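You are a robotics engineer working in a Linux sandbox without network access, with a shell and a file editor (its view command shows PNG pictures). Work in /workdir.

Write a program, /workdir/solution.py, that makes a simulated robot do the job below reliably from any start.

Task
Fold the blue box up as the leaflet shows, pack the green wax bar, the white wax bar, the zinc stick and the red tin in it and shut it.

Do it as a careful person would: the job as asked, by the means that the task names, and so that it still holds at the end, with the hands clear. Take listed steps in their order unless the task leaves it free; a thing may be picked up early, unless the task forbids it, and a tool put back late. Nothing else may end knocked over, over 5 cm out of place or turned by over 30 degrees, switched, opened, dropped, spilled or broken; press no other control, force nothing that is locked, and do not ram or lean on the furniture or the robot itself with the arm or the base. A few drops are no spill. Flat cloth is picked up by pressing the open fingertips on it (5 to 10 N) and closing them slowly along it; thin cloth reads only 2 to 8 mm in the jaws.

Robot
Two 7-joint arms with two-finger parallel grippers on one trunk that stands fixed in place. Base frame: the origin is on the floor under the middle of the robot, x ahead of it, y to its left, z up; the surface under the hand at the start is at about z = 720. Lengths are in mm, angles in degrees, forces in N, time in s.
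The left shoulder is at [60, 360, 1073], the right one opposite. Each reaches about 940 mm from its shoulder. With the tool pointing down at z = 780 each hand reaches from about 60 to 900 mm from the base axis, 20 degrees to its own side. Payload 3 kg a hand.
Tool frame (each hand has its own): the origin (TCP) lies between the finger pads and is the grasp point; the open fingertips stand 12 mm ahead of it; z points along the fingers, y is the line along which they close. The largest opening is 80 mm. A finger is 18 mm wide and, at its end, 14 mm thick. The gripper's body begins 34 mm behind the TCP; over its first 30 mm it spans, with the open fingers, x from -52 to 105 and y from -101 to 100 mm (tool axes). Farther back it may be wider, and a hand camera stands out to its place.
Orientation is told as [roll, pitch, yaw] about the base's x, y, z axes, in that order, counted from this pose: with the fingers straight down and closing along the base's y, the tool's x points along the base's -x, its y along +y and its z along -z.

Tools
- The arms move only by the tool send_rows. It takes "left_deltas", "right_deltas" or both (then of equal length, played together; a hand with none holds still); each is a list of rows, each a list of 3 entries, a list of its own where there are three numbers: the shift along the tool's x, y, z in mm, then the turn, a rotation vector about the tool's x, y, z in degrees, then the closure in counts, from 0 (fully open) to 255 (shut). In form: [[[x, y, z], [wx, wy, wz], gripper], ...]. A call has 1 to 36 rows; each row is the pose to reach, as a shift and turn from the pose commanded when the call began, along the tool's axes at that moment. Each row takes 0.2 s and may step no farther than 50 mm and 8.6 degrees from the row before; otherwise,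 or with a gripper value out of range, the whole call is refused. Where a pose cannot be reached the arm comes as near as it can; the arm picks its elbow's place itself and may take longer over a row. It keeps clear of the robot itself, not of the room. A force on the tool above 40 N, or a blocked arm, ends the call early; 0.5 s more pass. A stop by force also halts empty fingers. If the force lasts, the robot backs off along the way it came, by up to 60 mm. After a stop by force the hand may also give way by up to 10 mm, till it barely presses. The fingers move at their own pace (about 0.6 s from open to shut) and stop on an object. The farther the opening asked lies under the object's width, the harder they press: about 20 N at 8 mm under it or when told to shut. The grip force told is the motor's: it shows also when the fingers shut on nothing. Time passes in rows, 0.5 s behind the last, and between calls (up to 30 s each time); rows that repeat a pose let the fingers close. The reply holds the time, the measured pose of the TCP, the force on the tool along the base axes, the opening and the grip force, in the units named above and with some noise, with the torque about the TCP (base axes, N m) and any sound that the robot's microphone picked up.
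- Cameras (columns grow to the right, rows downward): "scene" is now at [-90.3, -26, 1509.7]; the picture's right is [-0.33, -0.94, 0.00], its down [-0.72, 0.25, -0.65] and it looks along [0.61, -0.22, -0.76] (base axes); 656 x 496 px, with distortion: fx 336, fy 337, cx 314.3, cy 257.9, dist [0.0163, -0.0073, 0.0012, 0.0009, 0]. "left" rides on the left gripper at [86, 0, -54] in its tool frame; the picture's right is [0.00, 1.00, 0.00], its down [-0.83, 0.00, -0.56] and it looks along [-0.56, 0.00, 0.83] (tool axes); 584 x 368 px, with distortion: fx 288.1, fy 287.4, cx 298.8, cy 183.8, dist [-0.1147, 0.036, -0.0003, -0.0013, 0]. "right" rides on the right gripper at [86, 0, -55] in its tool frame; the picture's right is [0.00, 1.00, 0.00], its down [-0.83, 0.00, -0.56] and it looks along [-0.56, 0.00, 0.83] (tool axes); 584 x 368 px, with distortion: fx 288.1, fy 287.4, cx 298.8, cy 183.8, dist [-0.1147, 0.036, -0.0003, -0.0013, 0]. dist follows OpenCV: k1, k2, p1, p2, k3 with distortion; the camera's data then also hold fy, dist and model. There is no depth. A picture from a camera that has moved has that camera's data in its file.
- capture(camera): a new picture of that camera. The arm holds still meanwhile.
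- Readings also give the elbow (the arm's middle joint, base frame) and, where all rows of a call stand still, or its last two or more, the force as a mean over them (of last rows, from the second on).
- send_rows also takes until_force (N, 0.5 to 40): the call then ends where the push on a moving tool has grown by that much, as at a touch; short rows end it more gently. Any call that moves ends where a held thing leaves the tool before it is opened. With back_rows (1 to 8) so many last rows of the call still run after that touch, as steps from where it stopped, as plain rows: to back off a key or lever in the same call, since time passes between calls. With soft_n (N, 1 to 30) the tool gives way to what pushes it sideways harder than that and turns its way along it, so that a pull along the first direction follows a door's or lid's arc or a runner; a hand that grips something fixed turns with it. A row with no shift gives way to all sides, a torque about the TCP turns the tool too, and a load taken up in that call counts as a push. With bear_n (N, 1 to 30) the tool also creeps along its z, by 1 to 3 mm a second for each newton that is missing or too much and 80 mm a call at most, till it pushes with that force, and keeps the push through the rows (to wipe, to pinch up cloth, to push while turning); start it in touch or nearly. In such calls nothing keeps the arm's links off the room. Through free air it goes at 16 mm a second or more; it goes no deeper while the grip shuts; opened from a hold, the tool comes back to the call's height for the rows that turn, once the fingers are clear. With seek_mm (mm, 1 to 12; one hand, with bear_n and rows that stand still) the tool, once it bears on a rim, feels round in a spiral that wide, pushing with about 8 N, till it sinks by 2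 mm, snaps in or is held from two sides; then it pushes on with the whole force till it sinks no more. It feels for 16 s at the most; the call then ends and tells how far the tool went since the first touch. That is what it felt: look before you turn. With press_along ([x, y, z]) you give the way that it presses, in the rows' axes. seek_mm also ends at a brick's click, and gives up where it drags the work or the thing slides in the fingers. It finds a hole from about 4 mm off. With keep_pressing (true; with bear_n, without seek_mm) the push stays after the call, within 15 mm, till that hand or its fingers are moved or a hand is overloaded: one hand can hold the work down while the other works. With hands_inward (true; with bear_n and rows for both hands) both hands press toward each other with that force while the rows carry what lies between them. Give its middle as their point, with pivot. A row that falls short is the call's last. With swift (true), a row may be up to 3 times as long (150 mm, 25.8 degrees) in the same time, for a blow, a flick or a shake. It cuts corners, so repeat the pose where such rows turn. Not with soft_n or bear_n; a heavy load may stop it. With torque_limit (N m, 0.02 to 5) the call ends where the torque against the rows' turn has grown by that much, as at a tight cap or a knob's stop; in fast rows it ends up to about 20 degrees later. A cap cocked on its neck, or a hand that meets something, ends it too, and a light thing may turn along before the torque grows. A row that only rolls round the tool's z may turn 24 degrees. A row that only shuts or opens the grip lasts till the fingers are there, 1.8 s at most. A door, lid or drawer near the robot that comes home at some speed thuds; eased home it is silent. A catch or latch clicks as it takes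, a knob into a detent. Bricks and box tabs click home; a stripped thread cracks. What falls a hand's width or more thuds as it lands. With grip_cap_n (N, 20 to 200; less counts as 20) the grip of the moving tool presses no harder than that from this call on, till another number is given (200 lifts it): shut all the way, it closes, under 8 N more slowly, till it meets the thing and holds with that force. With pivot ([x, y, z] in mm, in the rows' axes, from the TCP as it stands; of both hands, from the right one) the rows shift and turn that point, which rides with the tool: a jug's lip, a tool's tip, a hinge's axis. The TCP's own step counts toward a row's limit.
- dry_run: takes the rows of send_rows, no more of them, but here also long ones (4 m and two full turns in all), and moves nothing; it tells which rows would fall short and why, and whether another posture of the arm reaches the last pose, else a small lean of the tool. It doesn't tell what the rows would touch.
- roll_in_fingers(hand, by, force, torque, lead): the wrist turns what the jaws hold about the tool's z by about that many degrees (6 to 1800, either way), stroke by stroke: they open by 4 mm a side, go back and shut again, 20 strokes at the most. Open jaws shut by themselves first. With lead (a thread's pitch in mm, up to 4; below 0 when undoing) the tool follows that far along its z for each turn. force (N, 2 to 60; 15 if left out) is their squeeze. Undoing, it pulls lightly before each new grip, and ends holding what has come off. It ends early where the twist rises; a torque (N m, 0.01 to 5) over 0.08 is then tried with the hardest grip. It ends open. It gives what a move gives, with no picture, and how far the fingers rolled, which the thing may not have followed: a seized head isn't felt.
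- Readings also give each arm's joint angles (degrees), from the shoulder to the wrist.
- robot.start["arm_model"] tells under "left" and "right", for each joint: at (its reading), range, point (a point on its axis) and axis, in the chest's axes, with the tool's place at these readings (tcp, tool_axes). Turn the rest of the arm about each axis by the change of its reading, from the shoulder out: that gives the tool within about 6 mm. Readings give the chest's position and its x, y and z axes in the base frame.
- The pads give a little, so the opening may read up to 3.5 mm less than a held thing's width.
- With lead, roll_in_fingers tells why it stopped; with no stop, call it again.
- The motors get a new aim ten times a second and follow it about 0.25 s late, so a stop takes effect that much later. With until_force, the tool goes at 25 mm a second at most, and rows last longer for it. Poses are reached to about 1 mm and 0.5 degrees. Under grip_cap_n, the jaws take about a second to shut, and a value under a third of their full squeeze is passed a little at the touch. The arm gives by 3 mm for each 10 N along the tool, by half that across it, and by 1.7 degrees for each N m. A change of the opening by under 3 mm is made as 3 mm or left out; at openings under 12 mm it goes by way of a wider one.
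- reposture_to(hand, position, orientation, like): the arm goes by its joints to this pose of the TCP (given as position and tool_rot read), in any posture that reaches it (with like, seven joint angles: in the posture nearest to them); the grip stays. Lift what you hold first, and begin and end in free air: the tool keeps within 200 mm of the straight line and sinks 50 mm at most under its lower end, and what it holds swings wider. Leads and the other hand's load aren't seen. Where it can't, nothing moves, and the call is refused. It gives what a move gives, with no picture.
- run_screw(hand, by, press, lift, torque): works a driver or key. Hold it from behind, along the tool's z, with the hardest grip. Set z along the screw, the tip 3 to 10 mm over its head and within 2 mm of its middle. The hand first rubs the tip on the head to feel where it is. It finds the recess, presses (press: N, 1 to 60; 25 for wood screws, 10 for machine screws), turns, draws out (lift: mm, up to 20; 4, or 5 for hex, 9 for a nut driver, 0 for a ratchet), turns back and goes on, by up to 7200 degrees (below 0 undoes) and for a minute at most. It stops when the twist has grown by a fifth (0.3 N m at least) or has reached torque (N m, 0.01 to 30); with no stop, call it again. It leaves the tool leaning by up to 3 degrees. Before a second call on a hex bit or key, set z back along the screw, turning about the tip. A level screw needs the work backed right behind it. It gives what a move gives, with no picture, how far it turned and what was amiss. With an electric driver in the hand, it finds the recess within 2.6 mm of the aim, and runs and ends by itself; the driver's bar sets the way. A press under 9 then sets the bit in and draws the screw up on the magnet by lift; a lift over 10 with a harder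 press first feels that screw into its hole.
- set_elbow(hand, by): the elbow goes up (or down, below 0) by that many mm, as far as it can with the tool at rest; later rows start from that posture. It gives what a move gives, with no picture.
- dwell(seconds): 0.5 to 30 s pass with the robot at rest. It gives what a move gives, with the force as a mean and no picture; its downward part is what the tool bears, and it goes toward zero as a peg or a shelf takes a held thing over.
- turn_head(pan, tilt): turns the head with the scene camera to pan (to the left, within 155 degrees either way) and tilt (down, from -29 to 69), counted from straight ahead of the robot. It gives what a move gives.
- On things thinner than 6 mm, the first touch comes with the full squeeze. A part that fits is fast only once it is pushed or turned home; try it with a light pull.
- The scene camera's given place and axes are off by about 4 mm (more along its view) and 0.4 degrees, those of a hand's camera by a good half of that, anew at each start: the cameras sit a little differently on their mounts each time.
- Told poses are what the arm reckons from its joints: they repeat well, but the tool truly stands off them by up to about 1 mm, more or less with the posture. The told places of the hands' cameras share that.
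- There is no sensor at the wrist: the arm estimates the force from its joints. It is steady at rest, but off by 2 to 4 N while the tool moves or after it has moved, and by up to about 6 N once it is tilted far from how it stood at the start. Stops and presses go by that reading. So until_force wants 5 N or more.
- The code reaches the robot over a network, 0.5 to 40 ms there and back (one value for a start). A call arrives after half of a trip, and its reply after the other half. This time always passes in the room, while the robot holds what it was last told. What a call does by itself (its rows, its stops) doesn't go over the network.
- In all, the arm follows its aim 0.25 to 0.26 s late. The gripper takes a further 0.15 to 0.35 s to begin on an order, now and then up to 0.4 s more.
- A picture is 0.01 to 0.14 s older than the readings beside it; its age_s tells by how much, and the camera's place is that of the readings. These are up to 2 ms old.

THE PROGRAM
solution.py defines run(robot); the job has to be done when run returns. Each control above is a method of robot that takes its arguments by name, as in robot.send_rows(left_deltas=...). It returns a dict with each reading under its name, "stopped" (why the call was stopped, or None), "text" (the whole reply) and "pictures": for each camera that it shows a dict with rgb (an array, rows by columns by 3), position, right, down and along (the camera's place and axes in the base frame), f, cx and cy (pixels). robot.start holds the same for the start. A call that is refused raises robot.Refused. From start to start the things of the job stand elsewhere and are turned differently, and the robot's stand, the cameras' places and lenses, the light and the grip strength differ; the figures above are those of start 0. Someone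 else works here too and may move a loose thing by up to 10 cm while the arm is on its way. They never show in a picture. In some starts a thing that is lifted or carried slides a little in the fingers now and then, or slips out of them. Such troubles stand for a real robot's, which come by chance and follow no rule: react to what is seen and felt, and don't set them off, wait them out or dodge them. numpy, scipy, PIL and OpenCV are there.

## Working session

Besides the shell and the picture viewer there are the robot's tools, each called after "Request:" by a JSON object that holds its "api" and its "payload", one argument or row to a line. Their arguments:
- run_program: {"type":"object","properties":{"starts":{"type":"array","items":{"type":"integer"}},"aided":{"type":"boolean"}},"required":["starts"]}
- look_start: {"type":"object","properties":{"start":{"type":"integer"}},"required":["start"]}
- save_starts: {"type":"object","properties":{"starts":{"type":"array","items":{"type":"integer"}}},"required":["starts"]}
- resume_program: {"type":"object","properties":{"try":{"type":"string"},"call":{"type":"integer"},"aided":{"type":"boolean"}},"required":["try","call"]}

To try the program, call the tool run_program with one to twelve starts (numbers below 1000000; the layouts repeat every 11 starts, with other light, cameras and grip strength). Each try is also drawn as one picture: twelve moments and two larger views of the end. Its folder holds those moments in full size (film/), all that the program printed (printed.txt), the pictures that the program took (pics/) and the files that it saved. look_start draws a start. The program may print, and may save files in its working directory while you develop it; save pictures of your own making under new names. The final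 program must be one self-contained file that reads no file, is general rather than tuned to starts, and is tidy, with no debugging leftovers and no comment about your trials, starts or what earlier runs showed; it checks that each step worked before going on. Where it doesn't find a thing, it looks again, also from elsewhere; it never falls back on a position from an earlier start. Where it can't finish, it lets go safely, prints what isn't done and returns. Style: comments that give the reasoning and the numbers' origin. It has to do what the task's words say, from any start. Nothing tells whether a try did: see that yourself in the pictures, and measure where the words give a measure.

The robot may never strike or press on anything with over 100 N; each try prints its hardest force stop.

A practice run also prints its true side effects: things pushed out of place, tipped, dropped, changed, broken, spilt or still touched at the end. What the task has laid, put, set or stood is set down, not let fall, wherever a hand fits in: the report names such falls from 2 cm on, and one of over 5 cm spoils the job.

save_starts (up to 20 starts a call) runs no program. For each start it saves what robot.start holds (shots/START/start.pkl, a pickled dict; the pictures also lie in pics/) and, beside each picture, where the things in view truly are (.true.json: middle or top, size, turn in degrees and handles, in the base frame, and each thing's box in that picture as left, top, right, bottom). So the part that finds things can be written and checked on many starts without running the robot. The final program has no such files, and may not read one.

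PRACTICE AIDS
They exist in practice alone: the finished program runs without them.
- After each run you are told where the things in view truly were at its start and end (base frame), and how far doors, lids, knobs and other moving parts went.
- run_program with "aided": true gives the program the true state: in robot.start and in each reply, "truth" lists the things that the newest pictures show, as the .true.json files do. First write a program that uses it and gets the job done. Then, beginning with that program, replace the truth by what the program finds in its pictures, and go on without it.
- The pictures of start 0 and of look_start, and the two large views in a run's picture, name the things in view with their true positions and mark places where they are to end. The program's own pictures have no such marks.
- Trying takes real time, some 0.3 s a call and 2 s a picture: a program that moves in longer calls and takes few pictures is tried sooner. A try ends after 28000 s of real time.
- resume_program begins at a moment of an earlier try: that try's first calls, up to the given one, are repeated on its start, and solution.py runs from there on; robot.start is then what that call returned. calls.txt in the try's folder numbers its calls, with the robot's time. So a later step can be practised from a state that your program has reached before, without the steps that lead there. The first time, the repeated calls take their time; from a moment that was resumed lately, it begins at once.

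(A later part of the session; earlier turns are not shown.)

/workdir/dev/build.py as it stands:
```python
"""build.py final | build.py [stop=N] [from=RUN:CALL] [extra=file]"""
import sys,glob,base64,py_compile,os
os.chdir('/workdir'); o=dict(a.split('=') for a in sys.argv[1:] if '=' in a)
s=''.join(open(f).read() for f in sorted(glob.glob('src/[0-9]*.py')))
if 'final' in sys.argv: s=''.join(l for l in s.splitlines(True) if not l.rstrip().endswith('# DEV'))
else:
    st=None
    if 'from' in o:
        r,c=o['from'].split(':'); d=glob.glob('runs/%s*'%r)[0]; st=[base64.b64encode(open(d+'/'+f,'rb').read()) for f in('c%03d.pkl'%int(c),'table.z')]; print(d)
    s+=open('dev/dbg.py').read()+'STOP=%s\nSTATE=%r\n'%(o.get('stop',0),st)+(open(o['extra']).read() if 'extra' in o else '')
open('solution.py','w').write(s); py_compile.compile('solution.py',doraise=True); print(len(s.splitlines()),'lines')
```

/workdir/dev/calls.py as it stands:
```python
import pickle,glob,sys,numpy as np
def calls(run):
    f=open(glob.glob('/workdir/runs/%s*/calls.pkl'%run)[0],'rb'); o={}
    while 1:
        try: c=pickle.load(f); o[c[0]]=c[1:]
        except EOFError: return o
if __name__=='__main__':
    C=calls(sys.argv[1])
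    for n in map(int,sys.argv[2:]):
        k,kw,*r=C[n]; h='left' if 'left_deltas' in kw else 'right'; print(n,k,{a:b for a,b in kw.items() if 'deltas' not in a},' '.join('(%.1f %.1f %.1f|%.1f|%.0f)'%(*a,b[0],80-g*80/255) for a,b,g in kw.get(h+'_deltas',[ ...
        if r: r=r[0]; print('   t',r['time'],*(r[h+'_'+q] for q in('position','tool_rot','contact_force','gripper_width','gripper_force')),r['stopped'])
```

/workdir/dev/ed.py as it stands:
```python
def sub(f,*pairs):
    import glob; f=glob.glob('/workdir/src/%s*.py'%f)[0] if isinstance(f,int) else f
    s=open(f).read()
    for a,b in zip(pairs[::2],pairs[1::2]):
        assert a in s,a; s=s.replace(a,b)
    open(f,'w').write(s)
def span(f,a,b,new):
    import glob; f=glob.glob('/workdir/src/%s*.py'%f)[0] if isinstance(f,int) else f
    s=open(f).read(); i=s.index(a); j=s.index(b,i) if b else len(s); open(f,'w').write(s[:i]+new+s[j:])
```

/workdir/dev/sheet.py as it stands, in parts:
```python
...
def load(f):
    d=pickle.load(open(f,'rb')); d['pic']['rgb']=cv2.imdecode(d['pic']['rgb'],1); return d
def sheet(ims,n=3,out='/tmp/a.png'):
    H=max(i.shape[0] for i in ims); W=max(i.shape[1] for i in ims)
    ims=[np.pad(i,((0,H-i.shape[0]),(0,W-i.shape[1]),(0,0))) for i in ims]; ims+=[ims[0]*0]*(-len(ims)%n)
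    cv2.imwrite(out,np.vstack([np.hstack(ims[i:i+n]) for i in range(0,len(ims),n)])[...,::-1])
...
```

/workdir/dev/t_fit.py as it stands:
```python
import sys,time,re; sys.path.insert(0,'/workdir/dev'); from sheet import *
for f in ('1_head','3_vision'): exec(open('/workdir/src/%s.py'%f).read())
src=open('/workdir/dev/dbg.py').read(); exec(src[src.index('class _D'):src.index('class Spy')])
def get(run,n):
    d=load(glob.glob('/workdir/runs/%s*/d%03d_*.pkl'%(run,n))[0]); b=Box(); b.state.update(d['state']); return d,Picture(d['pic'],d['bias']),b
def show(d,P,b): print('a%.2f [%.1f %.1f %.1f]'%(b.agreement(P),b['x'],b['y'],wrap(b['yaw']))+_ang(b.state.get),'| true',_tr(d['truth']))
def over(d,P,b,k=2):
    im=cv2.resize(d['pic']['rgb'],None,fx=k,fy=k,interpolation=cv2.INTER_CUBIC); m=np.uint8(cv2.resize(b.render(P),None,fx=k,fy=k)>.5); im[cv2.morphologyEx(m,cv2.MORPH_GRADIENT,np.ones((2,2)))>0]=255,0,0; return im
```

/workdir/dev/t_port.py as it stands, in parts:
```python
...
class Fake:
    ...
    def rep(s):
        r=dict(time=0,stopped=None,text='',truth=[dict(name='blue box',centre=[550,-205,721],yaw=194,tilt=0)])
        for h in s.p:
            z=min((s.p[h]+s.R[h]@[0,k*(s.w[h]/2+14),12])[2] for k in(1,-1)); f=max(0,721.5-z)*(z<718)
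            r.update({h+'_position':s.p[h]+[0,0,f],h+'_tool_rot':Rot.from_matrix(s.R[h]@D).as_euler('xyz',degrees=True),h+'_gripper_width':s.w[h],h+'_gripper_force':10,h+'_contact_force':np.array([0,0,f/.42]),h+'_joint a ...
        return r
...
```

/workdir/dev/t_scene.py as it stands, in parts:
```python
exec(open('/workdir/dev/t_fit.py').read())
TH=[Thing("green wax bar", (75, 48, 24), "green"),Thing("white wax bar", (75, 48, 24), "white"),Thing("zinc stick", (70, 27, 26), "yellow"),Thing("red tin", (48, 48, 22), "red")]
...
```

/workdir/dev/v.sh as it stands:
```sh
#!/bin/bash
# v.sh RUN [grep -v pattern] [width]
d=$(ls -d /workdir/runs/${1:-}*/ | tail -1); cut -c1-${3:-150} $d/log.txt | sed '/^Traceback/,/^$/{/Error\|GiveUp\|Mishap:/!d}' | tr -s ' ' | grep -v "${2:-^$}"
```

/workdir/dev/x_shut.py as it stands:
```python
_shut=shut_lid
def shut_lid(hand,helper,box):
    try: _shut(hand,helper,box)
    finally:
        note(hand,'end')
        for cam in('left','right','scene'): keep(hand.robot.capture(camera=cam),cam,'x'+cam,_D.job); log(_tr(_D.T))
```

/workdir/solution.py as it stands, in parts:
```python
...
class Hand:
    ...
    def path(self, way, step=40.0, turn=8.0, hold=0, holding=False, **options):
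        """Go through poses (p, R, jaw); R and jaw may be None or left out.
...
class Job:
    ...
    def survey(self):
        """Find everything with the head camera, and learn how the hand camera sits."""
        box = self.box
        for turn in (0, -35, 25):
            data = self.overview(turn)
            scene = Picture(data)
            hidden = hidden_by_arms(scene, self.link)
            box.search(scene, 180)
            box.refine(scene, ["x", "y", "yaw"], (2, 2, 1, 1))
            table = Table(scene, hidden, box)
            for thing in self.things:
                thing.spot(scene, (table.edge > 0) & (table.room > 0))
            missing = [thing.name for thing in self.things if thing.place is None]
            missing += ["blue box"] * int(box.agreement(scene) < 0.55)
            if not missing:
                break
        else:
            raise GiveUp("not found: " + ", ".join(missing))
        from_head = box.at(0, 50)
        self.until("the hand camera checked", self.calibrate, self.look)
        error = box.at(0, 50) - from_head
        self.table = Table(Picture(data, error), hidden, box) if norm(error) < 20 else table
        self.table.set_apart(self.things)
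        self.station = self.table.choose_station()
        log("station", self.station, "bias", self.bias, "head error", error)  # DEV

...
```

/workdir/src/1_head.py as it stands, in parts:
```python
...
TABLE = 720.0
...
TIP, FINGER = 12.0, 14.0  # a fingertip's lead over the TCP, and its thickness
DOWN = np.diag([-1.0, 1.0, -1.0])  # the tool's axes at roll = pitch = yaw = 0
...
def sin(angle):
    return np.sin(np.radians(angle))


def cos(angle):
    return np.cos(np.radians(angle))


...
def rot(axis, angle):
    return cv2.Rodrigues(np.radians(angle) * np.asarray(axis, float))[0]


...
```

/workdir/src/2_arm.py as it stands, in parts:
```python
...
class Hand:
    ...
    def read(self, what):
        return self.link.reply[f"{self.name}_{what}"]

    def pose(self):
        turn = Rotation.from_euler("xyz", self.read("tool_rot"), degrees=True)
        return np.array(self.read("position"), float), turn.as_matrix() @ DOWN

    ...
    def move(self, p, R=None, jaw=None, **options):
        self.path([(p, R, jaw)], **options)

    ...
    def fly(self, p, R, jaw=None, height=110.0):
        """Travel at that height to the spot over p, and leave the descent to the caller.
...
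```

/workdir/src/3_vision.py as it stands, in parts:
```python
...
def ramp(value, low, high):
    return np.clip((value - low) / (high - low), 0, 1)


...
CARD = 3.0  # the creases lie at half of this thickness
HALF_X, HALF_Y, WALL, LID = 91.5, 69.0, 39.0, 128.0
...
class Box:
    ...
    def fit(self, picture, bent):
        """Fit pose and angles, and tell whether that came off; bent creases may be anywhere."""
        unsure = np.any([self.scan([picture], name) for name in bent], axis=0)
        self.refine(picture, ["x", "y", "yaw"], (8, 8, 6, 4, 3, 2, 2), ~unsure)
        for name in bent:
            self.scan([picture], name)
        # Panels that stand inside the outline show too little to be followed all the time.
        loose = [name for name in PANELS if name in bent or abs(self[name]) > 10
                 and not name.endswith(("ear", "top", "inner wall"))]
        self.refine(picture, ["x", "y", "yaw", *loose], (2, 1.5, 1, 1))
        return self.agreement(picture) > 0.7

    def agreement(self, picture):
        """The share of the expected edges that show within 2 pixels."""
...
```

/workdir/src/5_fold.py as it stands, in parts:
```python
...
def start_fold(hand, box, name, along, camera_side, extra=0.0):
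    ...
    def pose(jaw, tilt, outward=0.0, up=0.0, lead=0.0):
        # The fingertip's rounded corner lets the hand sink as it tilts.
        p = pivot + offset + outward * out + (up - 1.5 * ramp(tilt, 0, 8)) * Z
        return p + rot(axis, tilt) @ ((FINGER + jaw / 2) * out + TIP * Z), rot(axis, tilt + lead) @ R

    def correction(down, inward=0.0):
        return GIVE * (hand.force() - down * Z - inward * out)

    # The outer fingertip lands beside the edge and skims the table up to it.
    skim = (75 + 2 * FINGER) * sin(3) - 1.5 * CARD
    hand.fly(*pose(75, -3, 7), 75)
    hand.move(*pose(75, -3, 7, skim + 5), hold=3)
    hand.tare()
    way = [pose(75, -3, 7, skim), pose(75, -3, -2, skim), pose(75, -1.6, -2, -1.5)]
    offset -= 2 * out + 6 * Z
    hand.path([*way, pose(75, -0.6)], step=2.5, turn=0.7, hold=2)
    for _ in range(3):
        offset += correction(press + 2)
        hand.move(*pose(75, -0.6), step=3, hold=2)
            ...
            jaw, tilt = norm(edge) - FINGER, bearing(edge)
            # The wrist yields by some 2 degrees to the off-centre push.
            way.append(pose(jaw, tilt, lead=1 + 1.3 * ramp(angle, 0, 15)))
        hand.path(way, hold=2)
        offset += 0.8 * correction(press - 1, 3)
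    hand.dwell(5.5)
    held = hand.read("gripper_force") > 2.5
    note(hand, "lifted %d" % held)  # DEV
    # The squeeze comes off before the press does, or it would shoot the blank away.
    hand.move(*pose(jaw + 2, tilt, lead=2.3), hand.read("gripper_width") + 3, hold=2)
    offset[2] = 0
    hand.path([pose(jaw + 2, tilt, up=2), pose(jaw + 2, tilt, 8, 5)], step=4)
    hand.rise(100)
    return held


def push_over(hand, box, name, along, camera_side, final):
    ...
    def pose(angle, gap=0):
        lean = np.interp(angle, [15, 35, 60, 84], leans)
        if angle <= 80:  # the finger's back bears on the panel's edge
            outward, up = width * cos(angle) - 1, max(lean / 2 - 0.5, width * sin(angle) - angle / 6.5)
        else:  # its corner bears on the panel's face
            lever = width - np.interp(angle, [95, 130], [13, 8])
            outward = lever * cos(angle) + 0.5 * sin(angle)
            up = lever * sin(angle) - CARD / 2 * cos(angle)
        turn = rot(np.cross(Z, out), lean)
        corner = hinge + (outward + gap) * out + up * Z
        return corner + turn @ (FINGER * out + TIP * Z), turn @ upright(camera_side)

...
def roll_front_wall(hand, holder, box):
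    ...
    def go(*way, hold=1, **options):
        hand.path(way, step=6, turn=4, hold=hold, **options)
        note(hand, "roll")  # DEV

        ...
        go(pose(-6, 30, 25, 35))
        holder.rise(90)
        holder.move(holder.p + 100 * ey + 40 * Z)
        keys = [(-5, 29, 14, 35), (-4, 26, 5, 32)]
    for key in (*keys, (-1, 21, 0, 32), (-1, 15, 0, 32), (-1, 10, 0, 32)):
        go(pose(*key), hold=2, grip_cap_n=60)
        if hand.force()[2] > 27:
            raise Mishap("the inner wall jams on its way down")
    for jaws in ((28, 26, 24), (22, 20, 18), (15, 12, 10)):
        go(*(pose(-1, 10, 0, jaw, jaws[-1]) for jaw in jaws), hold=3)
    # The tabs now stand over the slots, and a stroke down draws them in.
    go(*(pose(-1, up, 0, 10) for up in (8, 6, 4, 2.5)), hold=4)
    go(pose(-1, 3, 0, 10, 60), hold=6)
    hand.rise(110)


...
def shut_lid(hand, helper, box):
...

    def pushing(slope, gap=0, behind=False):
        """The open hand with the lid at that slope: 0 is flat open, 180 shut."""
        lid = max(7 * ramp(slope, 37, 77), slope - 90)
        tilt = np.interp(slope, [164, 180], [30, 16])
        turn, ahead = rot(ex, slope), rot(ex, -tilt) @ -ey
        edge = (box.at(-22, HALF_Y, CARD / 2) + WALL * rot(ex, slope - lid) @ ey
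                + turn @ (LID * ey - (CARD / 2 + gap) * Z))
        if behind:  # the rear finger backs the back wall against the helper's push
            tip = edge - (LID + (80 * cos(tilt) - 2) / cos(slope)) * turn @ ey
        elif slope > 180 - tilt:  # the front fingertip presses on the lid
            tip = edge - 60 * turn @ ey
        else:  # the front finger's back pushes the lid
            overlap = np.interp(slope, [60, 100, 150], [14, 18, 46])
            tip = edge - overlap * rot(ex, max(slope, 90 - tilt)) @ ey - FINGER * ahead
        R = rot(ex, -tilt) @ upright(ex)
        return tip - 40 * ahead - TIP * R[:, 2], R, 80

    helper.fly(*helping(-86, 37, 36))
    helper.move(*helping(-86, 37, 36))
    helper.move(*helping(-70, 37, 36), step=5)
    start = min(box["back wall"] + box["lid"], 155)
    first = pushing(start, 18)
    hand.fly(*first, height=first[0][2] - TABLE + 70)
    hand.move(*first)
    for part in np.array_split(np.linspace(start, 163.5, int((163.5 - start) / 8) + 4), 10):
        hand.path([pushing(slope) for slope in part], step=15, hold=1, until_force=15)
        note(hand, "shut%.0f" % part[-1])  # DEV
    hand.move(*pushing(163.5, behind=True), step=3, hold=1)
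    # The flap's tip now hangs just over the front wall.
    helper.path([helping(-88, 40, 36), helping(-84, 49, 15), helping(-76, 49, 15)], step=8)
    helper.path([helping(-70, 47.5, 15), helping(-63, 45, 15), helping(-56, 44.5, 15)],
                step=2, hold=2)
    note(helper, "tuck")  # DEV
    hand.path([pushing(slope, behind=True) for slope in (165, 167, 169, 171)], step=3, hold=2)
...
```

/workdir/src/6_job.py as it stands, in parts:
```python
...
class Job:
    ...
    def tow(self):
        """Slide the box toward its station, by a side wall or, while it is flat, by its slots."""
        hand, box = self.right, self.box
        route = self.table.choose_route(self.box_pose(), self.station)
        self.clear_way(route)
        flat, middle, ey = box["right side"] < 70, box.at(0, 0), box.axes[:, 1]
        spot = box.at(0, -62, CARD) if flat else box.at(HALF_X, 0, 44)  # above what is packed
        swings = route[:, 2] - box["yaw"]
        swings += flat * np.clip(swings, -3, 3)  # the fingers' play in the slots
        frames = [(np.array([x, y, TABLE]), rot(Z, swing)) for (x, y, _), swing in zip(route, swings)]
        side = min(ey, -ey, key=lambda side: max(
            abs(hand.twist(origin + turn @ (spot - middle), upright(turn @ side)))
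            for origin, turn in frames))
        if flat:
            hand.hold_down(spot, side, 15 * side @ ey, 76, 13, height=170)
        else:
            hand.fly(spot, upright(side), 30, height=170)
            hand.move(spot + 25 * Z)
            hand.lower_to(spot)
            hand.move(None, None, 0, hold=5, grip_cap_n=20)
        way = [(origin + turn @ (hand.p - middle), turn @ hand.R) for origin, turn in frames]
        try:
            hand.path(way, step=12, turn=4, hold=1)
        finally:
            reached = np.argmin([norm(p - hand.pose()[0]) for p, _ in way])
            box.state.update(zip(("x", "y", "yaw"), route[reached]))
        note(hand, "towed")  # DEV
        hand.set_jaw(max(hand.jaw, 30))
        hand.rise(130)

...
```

```bash
cd /workdir && dev/v.sh 080 '^grip\|^set\|push\(1[0-9][0-9]\|[289][0-9]\) \|^green\|^white\|^zinc\|^red\|a[01].[0-9][0-9] | $\|force changed\|out of the way\|packed' 130
```

```text
##### find the box and the things call 0 t0
station [ 540. -210. 191.] bias [ 0.9 -0.4 -2.4] head error [-10.1 4.8 0. ]
##### raise the sides call 8 t18
look 76 a0.94 BEr-5 | [616 -222 -62]
== the sides upright t146
== the box to where both arms reach it t146
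 towed 84 r -2 -67 16 F 6 5 16 w76 [550 -225 -145]
look 90 a0.11 ERR[ -2. 8. -18.1] | 
== the box to where both arms reach it t180
 towed 99 r -3 -67 16 F 5 4 12 w76 [540 -212 -169]
 bite 112 r -92 45 13 F 1 0 28 w74 [538 -211 -169]
 lifted 1 116 r -83 45 27 F -2 1 24 w68 Sl42
look 123 a0.91 Sl25 | [532 -213 -169] Sl20
 bite 130 r 91 45 13 F 5 -2 28 w73 [535 -212 -169]
 lifted 1 134 r 82 45 27 F 2 0 27 w68 Sr40
look 141 a0.91 Sl18 Sr18 | Sr19
 push41 152 r -137 45 30 F -7 -2 -2 w0 Sl37
 push74 153 r -120 45 42 F -8 1 3 w0 [533 -212 -169] Sl66
 over -0.0 159 r -77 45 28 F -7 -1 11 w0 Sl149 FEl-32 BEl-32
 push41 164 r 138 45 30 F 7 1 -1 w0 Sl88 Sr37 FEl-14
 push74 165 r 118 44 38 F 4 -1 -2 w0 [535 -211 -168] Sr69
 over 0.5 170 r 79 45 28 F 11 1 9 w0 Sr148 FEr-28 BEr-28
look 180 a0.98 Sl89 Sr88 FEl-15 FEr-13 BEl-16 BEr-14 | Sr88 BEl-14 BEr-12
##### fold the front ears in call 180 t360
== the front ears folded in t364
 ear 194 l -69 -51 38 F 2 -2 1 w0 Sl77 FEl149
 ear 207 l 70 -51 38 F -1 -1 -0 w0 Sr78 FEr151
look 219 a0.99 FEl86 FEr88 | Sl89 Sr88 FEl86 FEr88
##### roll the front wall over call 219 t438
== the front wall rolled over and locked t440
 bite 230 l -0 -113 14 F 1 -4 27 w72 [536 -215 -168]
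 lifted 1 234 l -0 -104 28 F -0 -3 25 w66 T16 I24
 ! 235 row 2 (left): the force passed its limit at 56 N
MISHAP stopped in row 2 (left hand): the force on the tool passed its limit a | start_fold
look 244 a0.98 I19 | [538 -222 -168]
== the front wall rolled over and locked t488
 roll 254 l 0 -165 15 F -1 -4 0 w0 T4 I8
 roll 255 l -0 -158 34 F 0 -6 -2 w0 F9 T13 I19
 roll 256 l -0 -133 59 F 1 -8 1 w0 F30 T21 I26
 roll 257 l -0 -85 72 F -0 -4 5 w0 F67 T29 I30
 roll 258 l 0 -99 61 F -2 -0 4 w36 FEl88 F75 T22 I22
 roll 259 l 0 -79 56 F -1 -4 2 w36 FEr90 F91 T24
 roll 260 l 0 -71 55 F 0 -8 2 w35 FEl108 FEr108 T38 I25
 roll 261 l 0 -65 53 F -0 -6 3 w35 T54
 roll 265 l -0 -59 50 F -0 -1 4 w36 [540 -226 -169] FEl90 FEr90 T69
 roll 266 l 0 -57 44 F -1 -2 5 w31 T88
 roll 267 l -0 -53 38 F -0 -1 5 w32 Sr90 T96 I27
 roll 268 l -0 -53 32 F -1 0 7 w32 I34
 roll 269 l -0 -53 27 F 1 0 6 w32 I40
 roll 270 l 1 -57 26 F 1 2 4 w23 I55
 roll 271 l -0 -59 26 F -0 0 3 w19 T87 I74
 ! 272 row 6 (left): the held thing left the tool
 roll 273 l 0 -65 25 F -2 -0 2 w10 [539 -224 -168] T71 I108
 ! 274 row 1 (left): the held thing left the tool
 roll 275 l -1 -64 25 F 3 -4 17 w9 
 roll 276 l -0 -65 16 F -0 0 -0 w60 [541 -226 -168] Sr88 FEr88 F52 T54 I62
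look 282 a0.99 F54 T52 I55 | 
== the front wall rolled over and locked t551
 roll 292 l -0 -59 57 F 0 -6 -0 w50 FEr91 F91
 roll 293 l -1 -60 50 F -0 -1 1 w36 
 roll 294 l -0 -56 46 F -0 -3 1 w36 
 roll 295 l -0 -55 43 F 1 -3 3 w32 T57
 roll 296 l 0 -54 36 F -1 -1 4 w32 T64 I68
 roll 297 l 1 -55 29 F 1 1 3 w32 T68 I73
 roll 298 l -0 -55 24 F 2 -0 3 w32 F89
 roll 299 l 0 -59 23 F -1 -1 2 w23 I88
 ! 300 row 4 (left): the held thing left the tool
 roll 301 l -0 -62 23 F 1 1 2 w17 [541 -228 -169] T77 I91
 roll 302 l -1 -66 23 F 1 2 0 w10 I103
 ! 303 heard: click, click
 roll 303 l -1 -66 16 F 1 2 4 w10 T80 I100
 roll 304 l -0 -65 16 F 2 2 0 w60 
look 312 a1.00 F86 T85 I96 | 
== the front wall rolled over and locked t600
== the box to where both arms reach it t600
 towed 318 r 91 0 44 F 1 3 0 w2 [541 -208 -169]
 wall top 330 l -0 -68 55 F 2 -2 22 w80 F91 T87 I92
##### fold the back ears in call 335 t643
== the back ears folded in t644
 wall top 343 l -0 -69 57 F 0 -2 24 w80 
 ear 350 r -69 50 38 F 1 2 0 w0 BEl156
 ear 360 r 70 50 38 F -2 3 0 w0 BEr155
look 370 a0.98 BEl95 BEr94 | BEl92 BEr91
##### fold the wings, the flap and the back wall call 370 t713
== the wings folded t716
 bite 379 r -79 163 14 F -1 0 26 w74 
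 lifted 1 383 r -72 163 24 F -1 -0 26 w68 Wl43
look 390 a0.97 Wl16 | [536 -209 -170] Wl22
 bite 397 r 88 163 13 F 11 0 28 w73 [533 -209 -170]
 lifted 1 401 r 82 162 23 F 4 -1 23 w66 Wr34
look 408 a0.97 Wr4 | [531 -208 -170]
 push41 420 r -127 163 25 F -6 1 -1 w0 Wl34
 push74 421 r -114 164 35 F -11 3 2 w0 Wl60
 over -2.0 426 r -78 163 22 F 0 2 5 w0 Wl161
 push41 431 r 129 164 23 F 8 3 -1 w0 Wr28
 push74 432 r 113 165 31 F 13 5 1 w0 [534 -206 -168] Wr42
 over -0.4 437 r 80 163 23 F 9 1 11 w0 Wr102
look 447 a0.96 Wl98 Wr59 | [534 -203 -166] Wl96
== the wings folded t874
 push41 458 r 126 163 24 F 1 -1 -0 w0 Wr58
 push74 459 r 111 163 30 F 1 -2 -0 w0 Wr74
 over -0.5 464 r 81 163 23 F 5 -1 4 w0 Wr157
look 474 a0.95 Wr95 | 
look 476 a0.97 fl3 | 
== the flap folded t930
 bite 483 r -1 227 13 F 2 -1 28 w74 [535 -202 -166] Wr93
 lifted 1 487 r -1 221 24 F -2 4 25 w68 fl41
look 494 a0.97 fl24 | [533 -201 -166]
 push49 506 r 0 273 30 F 1 9 -0 w0 fl37
 push70 507 r 0 265 35 F 4 13 6 w0 fl54
 over -1.4 511 r -1 244 33 F -1 5 5 w0 fl105
look 521 a0.95 fl61 | 
== the back wall raised t1016
 wall top 529 l 0 -69 57 F 0 -2 23 w80 
 raised 536 r 87 68 143 F 2 3 2 w3 Wr90 fl61
look 545 a0.95 B38 Wr90 | B39
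##### pack the four things call 545 t1066
look 564 a0.95 | [535 -201 -166]
MISHAP the jaws did not get the white wax bar | carry
== the wax bars pushed apart t1161
##### shut the lid call 660 t1245
== the lid shut t1250
 shut44 669 r -23 236 88 F 0 -1 -1 w79 L-2 fl56
 shut58 670 r -22 206 112 F 2 0 -2 w79 
 shut72 671 r -22 175 129 F -1 5 2 w80 L0 fl99
 end 672 r -24 154 142 F -1 2 3 w80 [532 -198 -165] L3 fl111
[532 -198 -165] S?/89 FE90/90 F91/87/92 B?/3 W96/90 fl111
[532 -198 -165] S?/89 FE90/90 F91/87/92 B?/3 W96/90 fl111
[532 -198 -165] S89/89 F91/87/92 B35/3 W96/90 fl111
MISHAP stopped in row 5 (right hand): the force on the tool changed by as muc | shut_lid < shut_lid
look 684 a0.96 fl65 | [522 -175 -165] B34 fl64
== the lid shut t1282
== the box to where both arms reach it t1282
 towed 690 r 92 -0 44 F 1 -2 -2 w2 [541 -208 -169]
 shut42 701 r -22 241 84 F 0 3 -1 w80 fl116
 shut55 702 r -22 213 109 F 2 4 1 w80 fl124
 shut69 703 r -22 182 125 F -1 4 1 w80 B47 L6
 shut82 704 r -22 148 133 F 0 1 -1 w80 B44 L3 fl72
 shut96 705 r -22 113 134 F -1 1 0 w80 B52 L5 fl87
 end 706 r -23 104 134 F -1 2 0 w80 fl91
[540 -208 -168] S?/89 F89/87/92 BE92/? B54/6 W95/90 fl90
[540 -208 -168] S?/89 F89/87/92 BE92/? B54/6 W95/90 fl90
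[540 -208 -168] S?/89 F89/87/92 BE92/? B54/6 W95/90 fl90
MISHAP stopped in row 2 (right hand): the force on the tool changed by as muc | shut_lid < shut_lid
look 718 a0.95 B30 fl72 | [540 -205 -167] B30 L1 fl72
== the lid shut t1337
 shut37 724 r -22 250 71 F -0 1 -3 w80 [541 -207 -167]
 shut51 725 r -22 223 100 F -1 0 -3 w80 L4
 shut65 726 r -22 191 120 F -1 1 -2 w80 B60
 shut79 727 r -22 157 132 F -1 2 -1 w80 B72 L8
 shut93 728 r -22 120 135 F -0 2 -2 w80 B85
 shut107 729 r -22 92 126 F -0 2 1 w80 B91 L17
 shut121 730 r -22 73 109 F 0 1 0 w80 L30
 shut135 731 r -22 59 89 F 0 -1 4 w80 L45
 shut149 732 r -22 52 67 F -1 -1 2 w80 L58
 shut164 733 r -22 45 52 F 0 1 2 w80 L73
 tuck 736 l 22 -69 54 F -1 -5 1 w80 fl96
 171 737 r -22 40 49 F -1 3 1 w80 [543 -207 -166] L81 fl100
 180 740 r -22 36 42 F 0 2 2 w80 L90 fl90
 end 742 r -22 98 157 F 1 -0 -2 w80 [542 -205 -166] BEl89 B86
[542 -205 -166] S?/89 F89/87/92 BE89/89 B86/90 W?/90 fl88
[542 -205 -166] S?/89 F89/87/? BE89/89 B86/90 W95/90 fl88
[542 -205 -166] S89/89 F89/87/? B86/90 W95/90 fl88
look 749 a0.76 Sl95 B87 L89 | 
```

```bash
cd /workdir && ls runs/080*/d*_x* && python3 - <<'EOF'
exec(open('dev/t_fit.py').read())
L=lambda n: load(glob.glob('runs/080*/d%03d_*'%n)[0])['pic']['rgb']
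sheet([L(673),L(674),L(707),L(708),L(743),L(749)],2)
EOF
```

```text
runs/080_start2/d673_xleft.pkl
runs/080_start2/d674_xright.pkl
runs/080_start2/d675_xscene.pkl
runs/080_start2/d707_xleft.pkl
runs/080_start2/d708_xright.pkl
runs/080_start2/d709_xscene.pkl
runs/080_start2/d743_xleft.pkl
runs/080_start2/d744_xright.pkl
runs/080_start2/d745_xscene.pkl
```

View /tmp/a.png

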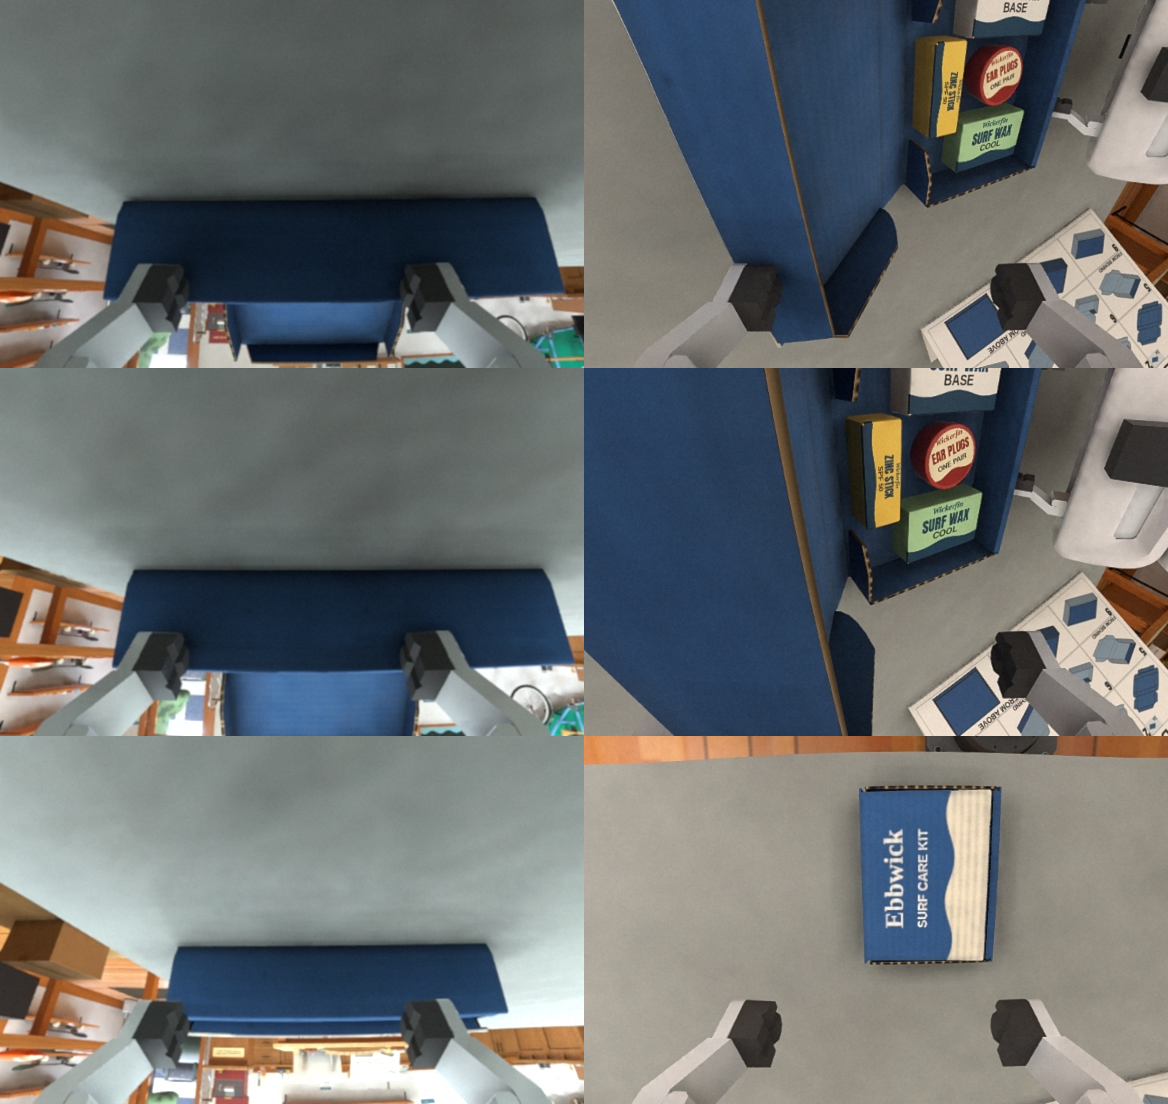

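```bash
cd /workdir && cp solution.py dev/sol_080.py && cat > dev/geo.py <<'EOF'
import sys; sys.path.insert(0,'/workdir/dev')
from calls import calls
exec(open('/workdir/src/1_head.py').read())
np.set_printoptions(precision=0,suppress=True)
C=calls(sys.argv[1]); h=sys.argv[2]; names=sys.argv[3].split(',')
for n in map(int,sys.argv[4:]):
    k,kw,r=C[n]; T={t['name'].replace('blue box ',''):t for t in r.get('truth') or []}; b=T['blue box']; c=np.array([*b['centre'][:2],720]); A=rot(Z,b['yaw'])
    if h+'_position' not in r: continue
    R=Rotation.from_euler('xyz',r[h+'_tool_rot'],degrees=True).as_matrix()@DOWN; p=np.array(r[h+'_position']); w=r[h+'_gripper_width']
    print(n,k[:4],*[(p+R@[0,s*(w/2+14),12]-c)@A for s in(1,-1)],*['%s%s %.0f'%(m,(T[m]['centre']-c)@A,T[m].get('now',0)) for m in names if m in T])
EOF
python3 dev/geo.py 080 right 'lid,lid flap' 663 666 667 668 669 670 671 698 699 700 701 721 722 723 724 725
```

```text
666 send [-33.  -5. 246.] [-33. 103. 245.]
667 repo [-23. 205. 145.] [-23. 298.  91.] lid[  0. 159.  51.] -2 lid flap[  1. 215.  97.] 60
668 send [-23. 206.  76.] [-23. 300.  22.] lid[  1. 166.  40.] -2 lid flap[  1. 228.  78.] 56
669 send [-23. 182. 105.] [-23. 275.  51.] lid[  1. 164.  43.] -2 lid flap[  1. 226.  83.] 56
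670 send [-23. 153. 129.] [-23. 246.  75.] lid[  1. 164.  43.] -2 lid flap[  1. 226.  83.] 56
671 send [-24. 123. 145.] [-24. 216.  92.] lid[  0. 159.  54.] 0 lid flap[  0. 204.  98.] 99
698 send [-32.  -4. 246.] [-32. 104. 246.] lid flap[ -1. 202. 114.] 64
699 repo [-24. 208. 140.] [-25. 302.  86.] lid[ -2. 158.  53.] 1 lid flap[ -2. 212. 101.] 64
700 send [-24. 210.  70.] [-25. 303.  16.] lid[ -1. 169.  27.] -0 lid flap[ -2. 222.  55.] 111
701 send [-21. 188. 100.] [-20. 281.  46.] lid[  1. 160.  49.] 2 lid flap[  1. 204.  88.] 116
721 send [-33.  -2. 245.] [-30. 106. 246.] lid flap[ -1. 210. 101.] 72
722 repo [-24. 215. 125.] [-24. 309.  71.] lid[ -0. 158.  53.] 1 lid flap[ -1. 211. 100.] 72
723 send [-23. 215.  55.] [-23. 309.   1.] lid[ -0. 159.  51.] 1 lid flap[ -1. 211.  97.] 76
724 send [-23. 196.  88.] [-23. 289.  34.] lid[ -1. 151.  63.] 1 lid flap[ -1. 197. 116.] 72
725 send [-23. 168. 116.] [-23. 262.  63.] lid[ -1. 135.  81.] 4 lid flap[ -1. 166. 143.] 72
```

```bash
cd /workdir && cat > dev/frc.py <<'EOF'
import sys; sys.path.insert(0,'/workdir/dev')
from calls import calls
exec(open('/workdir/src/1_head.py').read())
np.set_printoptions(precision=1,suppress=True,linewidth=200)
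C=calls(sys.argv[1]); h=sys.argv[2]; c=None
for n in range(int(sys.argv[3]),int(sys.argv[4])+1):
    k,kw,r=C[n]; T={t['name'].replace('blue box ',''):t for t in r.get('truth') or []}; b=T['blue box']
    if c is None: c=np.array([*b['centre'][:2],720]); A=rot(Z,b['yaw']); print(np.round(r.get(h+'_joint angles',[])))
    if h+'_position' not in r: continue
    print(n,(r[h+'_position']-c)@A,'rot',r[h+'_tool_rot'][:2],'F',r[h+'_contact_force']@A,r[h+'_gripper_width'],r[h+'_gripper_force'],'box',((b['centre']-c)@A)[:2],'row',np.array(kw.get(h+'_deltas',[[[]]])[-1][0]))
EOF
python3 dev/frc.py 080 right 392 404; python3 dev/frc.py 080 right 375 386
```

```text
[-47.  11.  39. 154. -23.  16. -87.]
392 [ 88.9 164.3 110.1] rot [-3.1, 0.1] F [ 0.2  0.3 -0.5] 74.9 0.0 box [0. 0.] row []
393 [ 88.9 163.7  17.9] rot [-3.0, 0.1] F [2.4 0.3 1. ] 74.9 0.1 box [0. 0.] row [-0.   4.8 91.7]
394 [ 86.8 163.5  12.8] rot [-2.3, 0.0] F [29.5 -1.3 15.4] 76.8 6.9 box [-1.2 -0.8] row [ 0.  -8.9 10.2]
395 [ 86.8 163.5  12.8] rot [-2.3, 0.0] F [10.7  0.1 27.8] 76.8 7.3 box [-1.2 -0.8] row [-0.5  8.2  5.6]
396 [ 86.8 163.5  12.8] rot [-2.3, 0.0] F [ 5.2 -0.3 29.2] 76.8 6.3 box [-1.2 -0.8] row [-0.   2.5  0.5]
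397 [ 89.  163.3  12.8] rot [-2.5, 0.0] F [13.3  0.5 28.8] 73.0 17.2 box [ 3.  -0.5] row [ 0.  -0.5  0. ]
398 [ 86.6 163.1  16.6] rot [3.3, 0.1] F [ 6.4 -1.1 25.3] 68.2 16.9 box [ 3.9 -0.7] row [ 0.   0.4 -3.4]
399 [ 85.1 163.3  19.7] rot [8.0, 0.0] F [ 9.7 -1.4 27.4] 67.2 13.0 box [ 3.9 -0.7] row [-0.3 -1.6 -3.2]
400 [ 82.6 163.1  22.6] rot [12.6, 0.0] F [ 6.5 -0.3 24.1] 65.5 6.4 box [ 3.9 -0.7] row [-0.4 -1.1 -4.2]
401 [ 82.6 163.1  22.6] rot [12.6, 0.1] F [ 6.5 -0.4 23.9] 65.5 6.3 box [ 3.9 -0.7] row []
402 [ 83.3 163.   22.9] rot [12.9, 0.3] F [ 5.8  0.4 25.2] 67.2 0.1 box [ 3.9 -0.7] row [-0.1  1.1  0.7]
403 [ 94.7 162.5  29.4] rot [12.9, 0.0] F [ 1.6  0.2 -1.8] 68.4 0.1 box [ 4.8 -1.9] row [ -0.   12.2 -14.5]
404 [ 95.2 162.8  99.7] rot [12.9, 0.0] F [ 0.4 -0.1  0.3] 68.4 0.0 box [ 4.8 -1.9] row [  0.   15.8 -68.8]
[-18.  44.  18. 110. -25.  33. -84.]
375 [-87.3 165.2  17.7] rot [3.1, -0.2] F [0.5 0.6 0.1] 74.6 0.0 box [0. 0.] row [-0.  -4.8 91.7]
376 [-78.6 164.7  13.9] rot [1.4, 0.0] F [ 1.8 -1.3 12.2] 74.9 0.6 box [ 1.  -0.2] row [-0.   8.9 10.2]
377 [-78.7 164.7  13.5] rot [1.6, 0.1] F [ 5.4 -1.5 27. ] 74.9 1.7 box [ 1.  -0.2] row [-0.6  0.3  6.7]
378 [-78.7 164.7  13.5] rot [1.6, 0.1] F [ 2.3 -0.6 26.2] 74.9 1.5 box [ 1.  -0.2] row [-0.6  1.5  0.5]
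379 [-78.4 164.7  13.6] rot [1.6, 0.2] F [-0.1  0.6 25.6] 74.4 17.0 box [ 1.  -0.2] row [0.  0.5 0. ]
380 [-77.  164.6  16.8] rot [-3.7, 0.1] F [ 0.8  1.8 26.5] 73.7 17.5 box [ 1.  -0.2] row [ 0.   0.7 -2.8]
381 [-74.5 164.6  20.8] rot [-9.3, 0.2] F [ 0.9  1.4 26.2] 72.0 16.8 box [ 1.  -0.2] row [ 0.3  2.5 -4. ]
382 [-71.3 164.6  24.5] rot [-14.5, 0.4] F [-0.6  0.5 25.7] 68.4 15.4 box [ 1.  -0.2] row [ 0.2  2.9 -4.5]
383 [-71.3 164.6  24.5] rot [-14.5, 0.4] F [-0.7  0.4 25.8] 68.2 14.5 box [ 1.  -0.2] row []
384 [-71.6 164.1  23.9] rot [-13.9, 0.2] F [ 1.2 -0.7 24.6] 70.1 0.1 box [ 3.9 -0.8] row [-0.  -0.6 -0.3]
385 [-77.1 164.2  29.1] rot [-12.6, 0.1] F [ 4.3 -0.1 -1.2] 71.3 0.0 box [ 5.9 -1.1] row [  0.  -12.2 -14.6]
386 [-76.5 163.8 100.3] rot [-12.6, 0.1] F [ 1.9  1.7 -1.6] 71.3 0.0 box [ 5.9 -1.1] row [  0.  -15.5 -68.9]
```

```bash
cd /workdir
python3 - <<'EOF'
exec(open('dev/ed.py').read())
sub(5, '''    # The outer fingertip lands beside the edge and skims the table up to it.
    skim = (75 + 2 * FINGER) * sin(3) - 1.5 * CARD
''', '''    # The outer fingertip comes down beside the edge and skims up to it, 1.2 mm over the table.
    skim = (75 + FINGER) * sin(3) + 1.2 - CARD
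''', '''    # The squeeze comes off before the press does, or it would shoot the blank away.
    hand.move(*pose(jaw + 2''', '''    # Jaws that move under the full press jolt the arm; with none, they shoot the blank away.
    offset[2] *= 0.4
    hand.move(*pose(jaw, tilt, lead=1.5), step=3, hold=1)
    hand.move(*pose(jaw + 2''', "tilt, lead=2.3), hand.read", "tilt, lead=1.5), hand.read",
"outward, up = width * cos(angle) - 1, max(lean / 2 - 0.5, width * sin(angle) - angle / 6.5)",
"outward = width * cos(angle) - 1 - 2 * ramp(angle, 80, 60)  # the arm gives\n            up = max(lean / 2 - 0.5, width * sin(angle) - min(12, angle / 4))",
'''    for jaws in ((28, 26, 24), (22, 20, 18), (15, 12, 10)):
        go(*(pose(-1, 10, 0, jaw, jaws[-1]) for jaw in jaws), hold=3)
    # The tabs now stand over the slots, and a stroke down draws them in.
    go(*(pose(-1, up, 0, 10) for up in (8, 6, 4, 2.5)), hold=4)
    go(pose(-1, 3, 0, 10, 60), hold=6)
''', '''    # Tilted back, the inner pad bears with its end, low down, where it brakes the wall least.
    go(pose(-1, 10, -1, 28, 24), pose(-2, 10, -3, 24), hold=3)
    go(pose(-2, 10, -4, 21, 18), pose(-3, 10, -6, 18), hold=3)
    go(pose(-3, 10, -8, 15, 12.2), pose(-3.5, 10, -8, 12.2), hold=4)
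    # The tabs now stand over the slots, and a stroke down draws them in.
    go(*(pose(-3.5, up, -8, 12.2) for up in (8, 6, 4, 2)), hold=4)
    go(pose(-3.5, 6, -5, 12.2))
    go(pose(-1, 8, 0, 12.2, 60), hold=6)
''', '''    start = min(box["back wall"] + box["lid"], 155)
    first = pushing(start, 18)
    hand.fly(*first, height=first[0][2] - TABLE + 70)
    hand.move(*first)
    for part in np.array_split(np.linspace(start, 163.5, int((163.5 - start) / 8) + 4), 10):
''', '''    # The lid may have sagged to 28 degrees; the hand comes down well behind that.
    p, R, jaw = pushing(28)
    hand.fly(p + 25 * ey, R, jaw, height=290)
    hand.move(p + 25 * ey)
    for part in np.array_split(np.linspace(28, 163.5, 20), 5):
''', "def pushing(slope, gap=0, behind=False):", "def pushing(slope, behind=False):", "(LID * ey - (CARD / 2 + gap) * Z))", "(LID * ey - CARD / 2 * Z))")
sub(6, "15 * side @ ey", "22 * side @ ey")
sub(3, "return self.agreement(picture) > 0.7", "return self.agreement(picture) > 0.62  # the shut lid's print hides a quarter")
EOF
python3 dev/build.py extra=dev/x_shut.py; cat > dev/w.sh <<'EOF'
#!/bin/bash
/workdir/dev/v.sh $1 '^grip\|^set\|push\(1[0-9][0-9]\|[2489][0-9]\) \|^green\|^white\|^zinc\|^red\|a[01].[0-9][0-9] | $\|force changed\|out of the way\|packed\|^#####\|^station\| ear [0-9]\|^\['"${2:+\\|$2}" 130
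EOF
chmod +x dev/w.sh
```

```text
1627 lines
```

Request:
{"api": "run_program", "payload": {
  "starts": [0],
  "aided": true
}}

```text
start 0: the program ran to its end; ended at 1240 s after 659 calls; force stops 0; side effects: none; picture: runs/081_start0/film.png
truly, at the start (base frame, mm): blue box middle [682.0, -387.0, 721.0], turned 61.0 degrees; green wax bar middle [535.0, -80.0, 732.0], turned 129.0 degrees; blue box inside top [680.0, -386.0, 723.0], turned 61.0 degrees; white wax bar middle [445.0, -22.0, 732.0], turned 76.0 degrees; zinc stick middle [496.0, -570.0, 733.0], turned -40.0 degrees; red tin middle [574.0, -564.0, 731.0], turned 84.0 degrees; blue box left lid wing middle [480.0, -393.0, 721.0], turned to 0.0 degrees (shut 90.0, open 0.0); blue box left back ear middle [551.0, -443.0, 721.0], turned to 0.0 degrees (shut 90.0, open 0.0); leaflet middle [893.0, -3.0, 853.0], turned -72.0 degrees; blue box left side middle [629.0, -485.0, 721.0], turned to 0.0 degrees (shut 90.0, open 0.0); blue box lid middle [531.0, -305.0, 721.0], turned to 0.0 degrees (shut 90.0, open 0.0); blue box right lid wing middle [577.0, -215.0, 721.0], turned to 0.0 degrees (shut 90.0, open 0.0); blue box lid flap middle [461.0, -267.0, 721.0], turned to 0.0 degrees (shut 90.0, open 0.0); blue box back wall middle [604.0, -345.0, 721.0], turned to -0.0 degrees (shut 90.0, open 0.0); blue box right back ear middle [658.0, -248.0, 721.0], turned to 0.0 degrees (shut 90.0, open 0.0); blue box left front ear middle [708.0, -528.0, 721.0], turned to 0.0 degrees (shut 90.0, open 0.0)
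truly, at the end (base frame, mm): blue box middle [542.0, -198.0, 721.0], turned -165.0 degrees; blue box inside top [542.0, -200.0, 723.0], turned -165.0 degrees; blue box lid middle [543.0, -205.0, 761.0], turned to 92.9 degrees (shut 90.0, open 0.0); blue box back wall middle [559.0, -266.0, 741.0], turned to 86.8 degrees (shut 90.0, open 0.0); blue box left lid wing middle [625.0, -181.0, 746.0], turned to 96.6 degrees (shut 90.0, open 0.0); blue box left side middle [630.0, -176.0, 741.0], turned to 91.3 degrees (shut 90.0, open 0.0); blue box wall top middle [525.0, -135.0, 761.0], turned to 88.5 degrees (shut 90.0, open 0.0); blue box lid flap middle [527.0, -143.0, 746.0], turned to 86.3 degrees (shut 90.0, open 0.0); blue box inner wall middle [526.0, -138.0, 742.0], turned to 90.5 degrees (shut 90.0, open 0.0); blue box right lid wing middle [458.0, -225.0, 746.0], turned to 89.3 degrees (shut 90.0, open 0.0); blue box front wall middle [524.0, -131.0, 741.0], turned to 89.2 degrees (shut 90.0, open 0.0); blue box right side middle [453.0, -222.0, 741.0], turned to 89.0 degrees (shut 90.0, open 0.0); leaflet middle [893.0, -3.0, 853.0], turned -72.0 degrees
truly, parts that move: blue box left lid wing turns from 90 (shut) to 0 (open) degrees: 0 at the start, 0 to 162.4 on the way, 96.6 at the end; blue box left back ear turns from 90 (shut) to 0 (open) degrees: 0 at the start, -62.5 to 158.4 on the way, 90.5 at the end; blue box left side turns from 90 (shut) to 0 (open) degrees: 0 at the start, 0 to 157.8 on the way, 91.3 at the end; blue box lid turns from 90 (shut) to 0 (open) degrees: 0 at the start, -0.2 to 92.9 on the way, 92.9 at the end; blue box right lid wing turns from 90 (shut) to 0 (open) degrees: 0 at the start, 0 to 150.7 on the way, 89.3 at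 the end; blue box lid flap turns from 90 (shut) to 0 (open) degrees: 0 at the start, 0 to 117 on the way, 86.3 at the end; blue box back wall turns from 90 (shut) to 0 (open) degrees: -0 at the start, -0.3 to 90.8 on the way, 86.8 at the end; blue box right back ear turns from 90 (shut) to 0 (open) degrees: 0 at the start, -26.4 to 156.3 on the way, 92.3 at the end
The box is folded, packed and shut.
```

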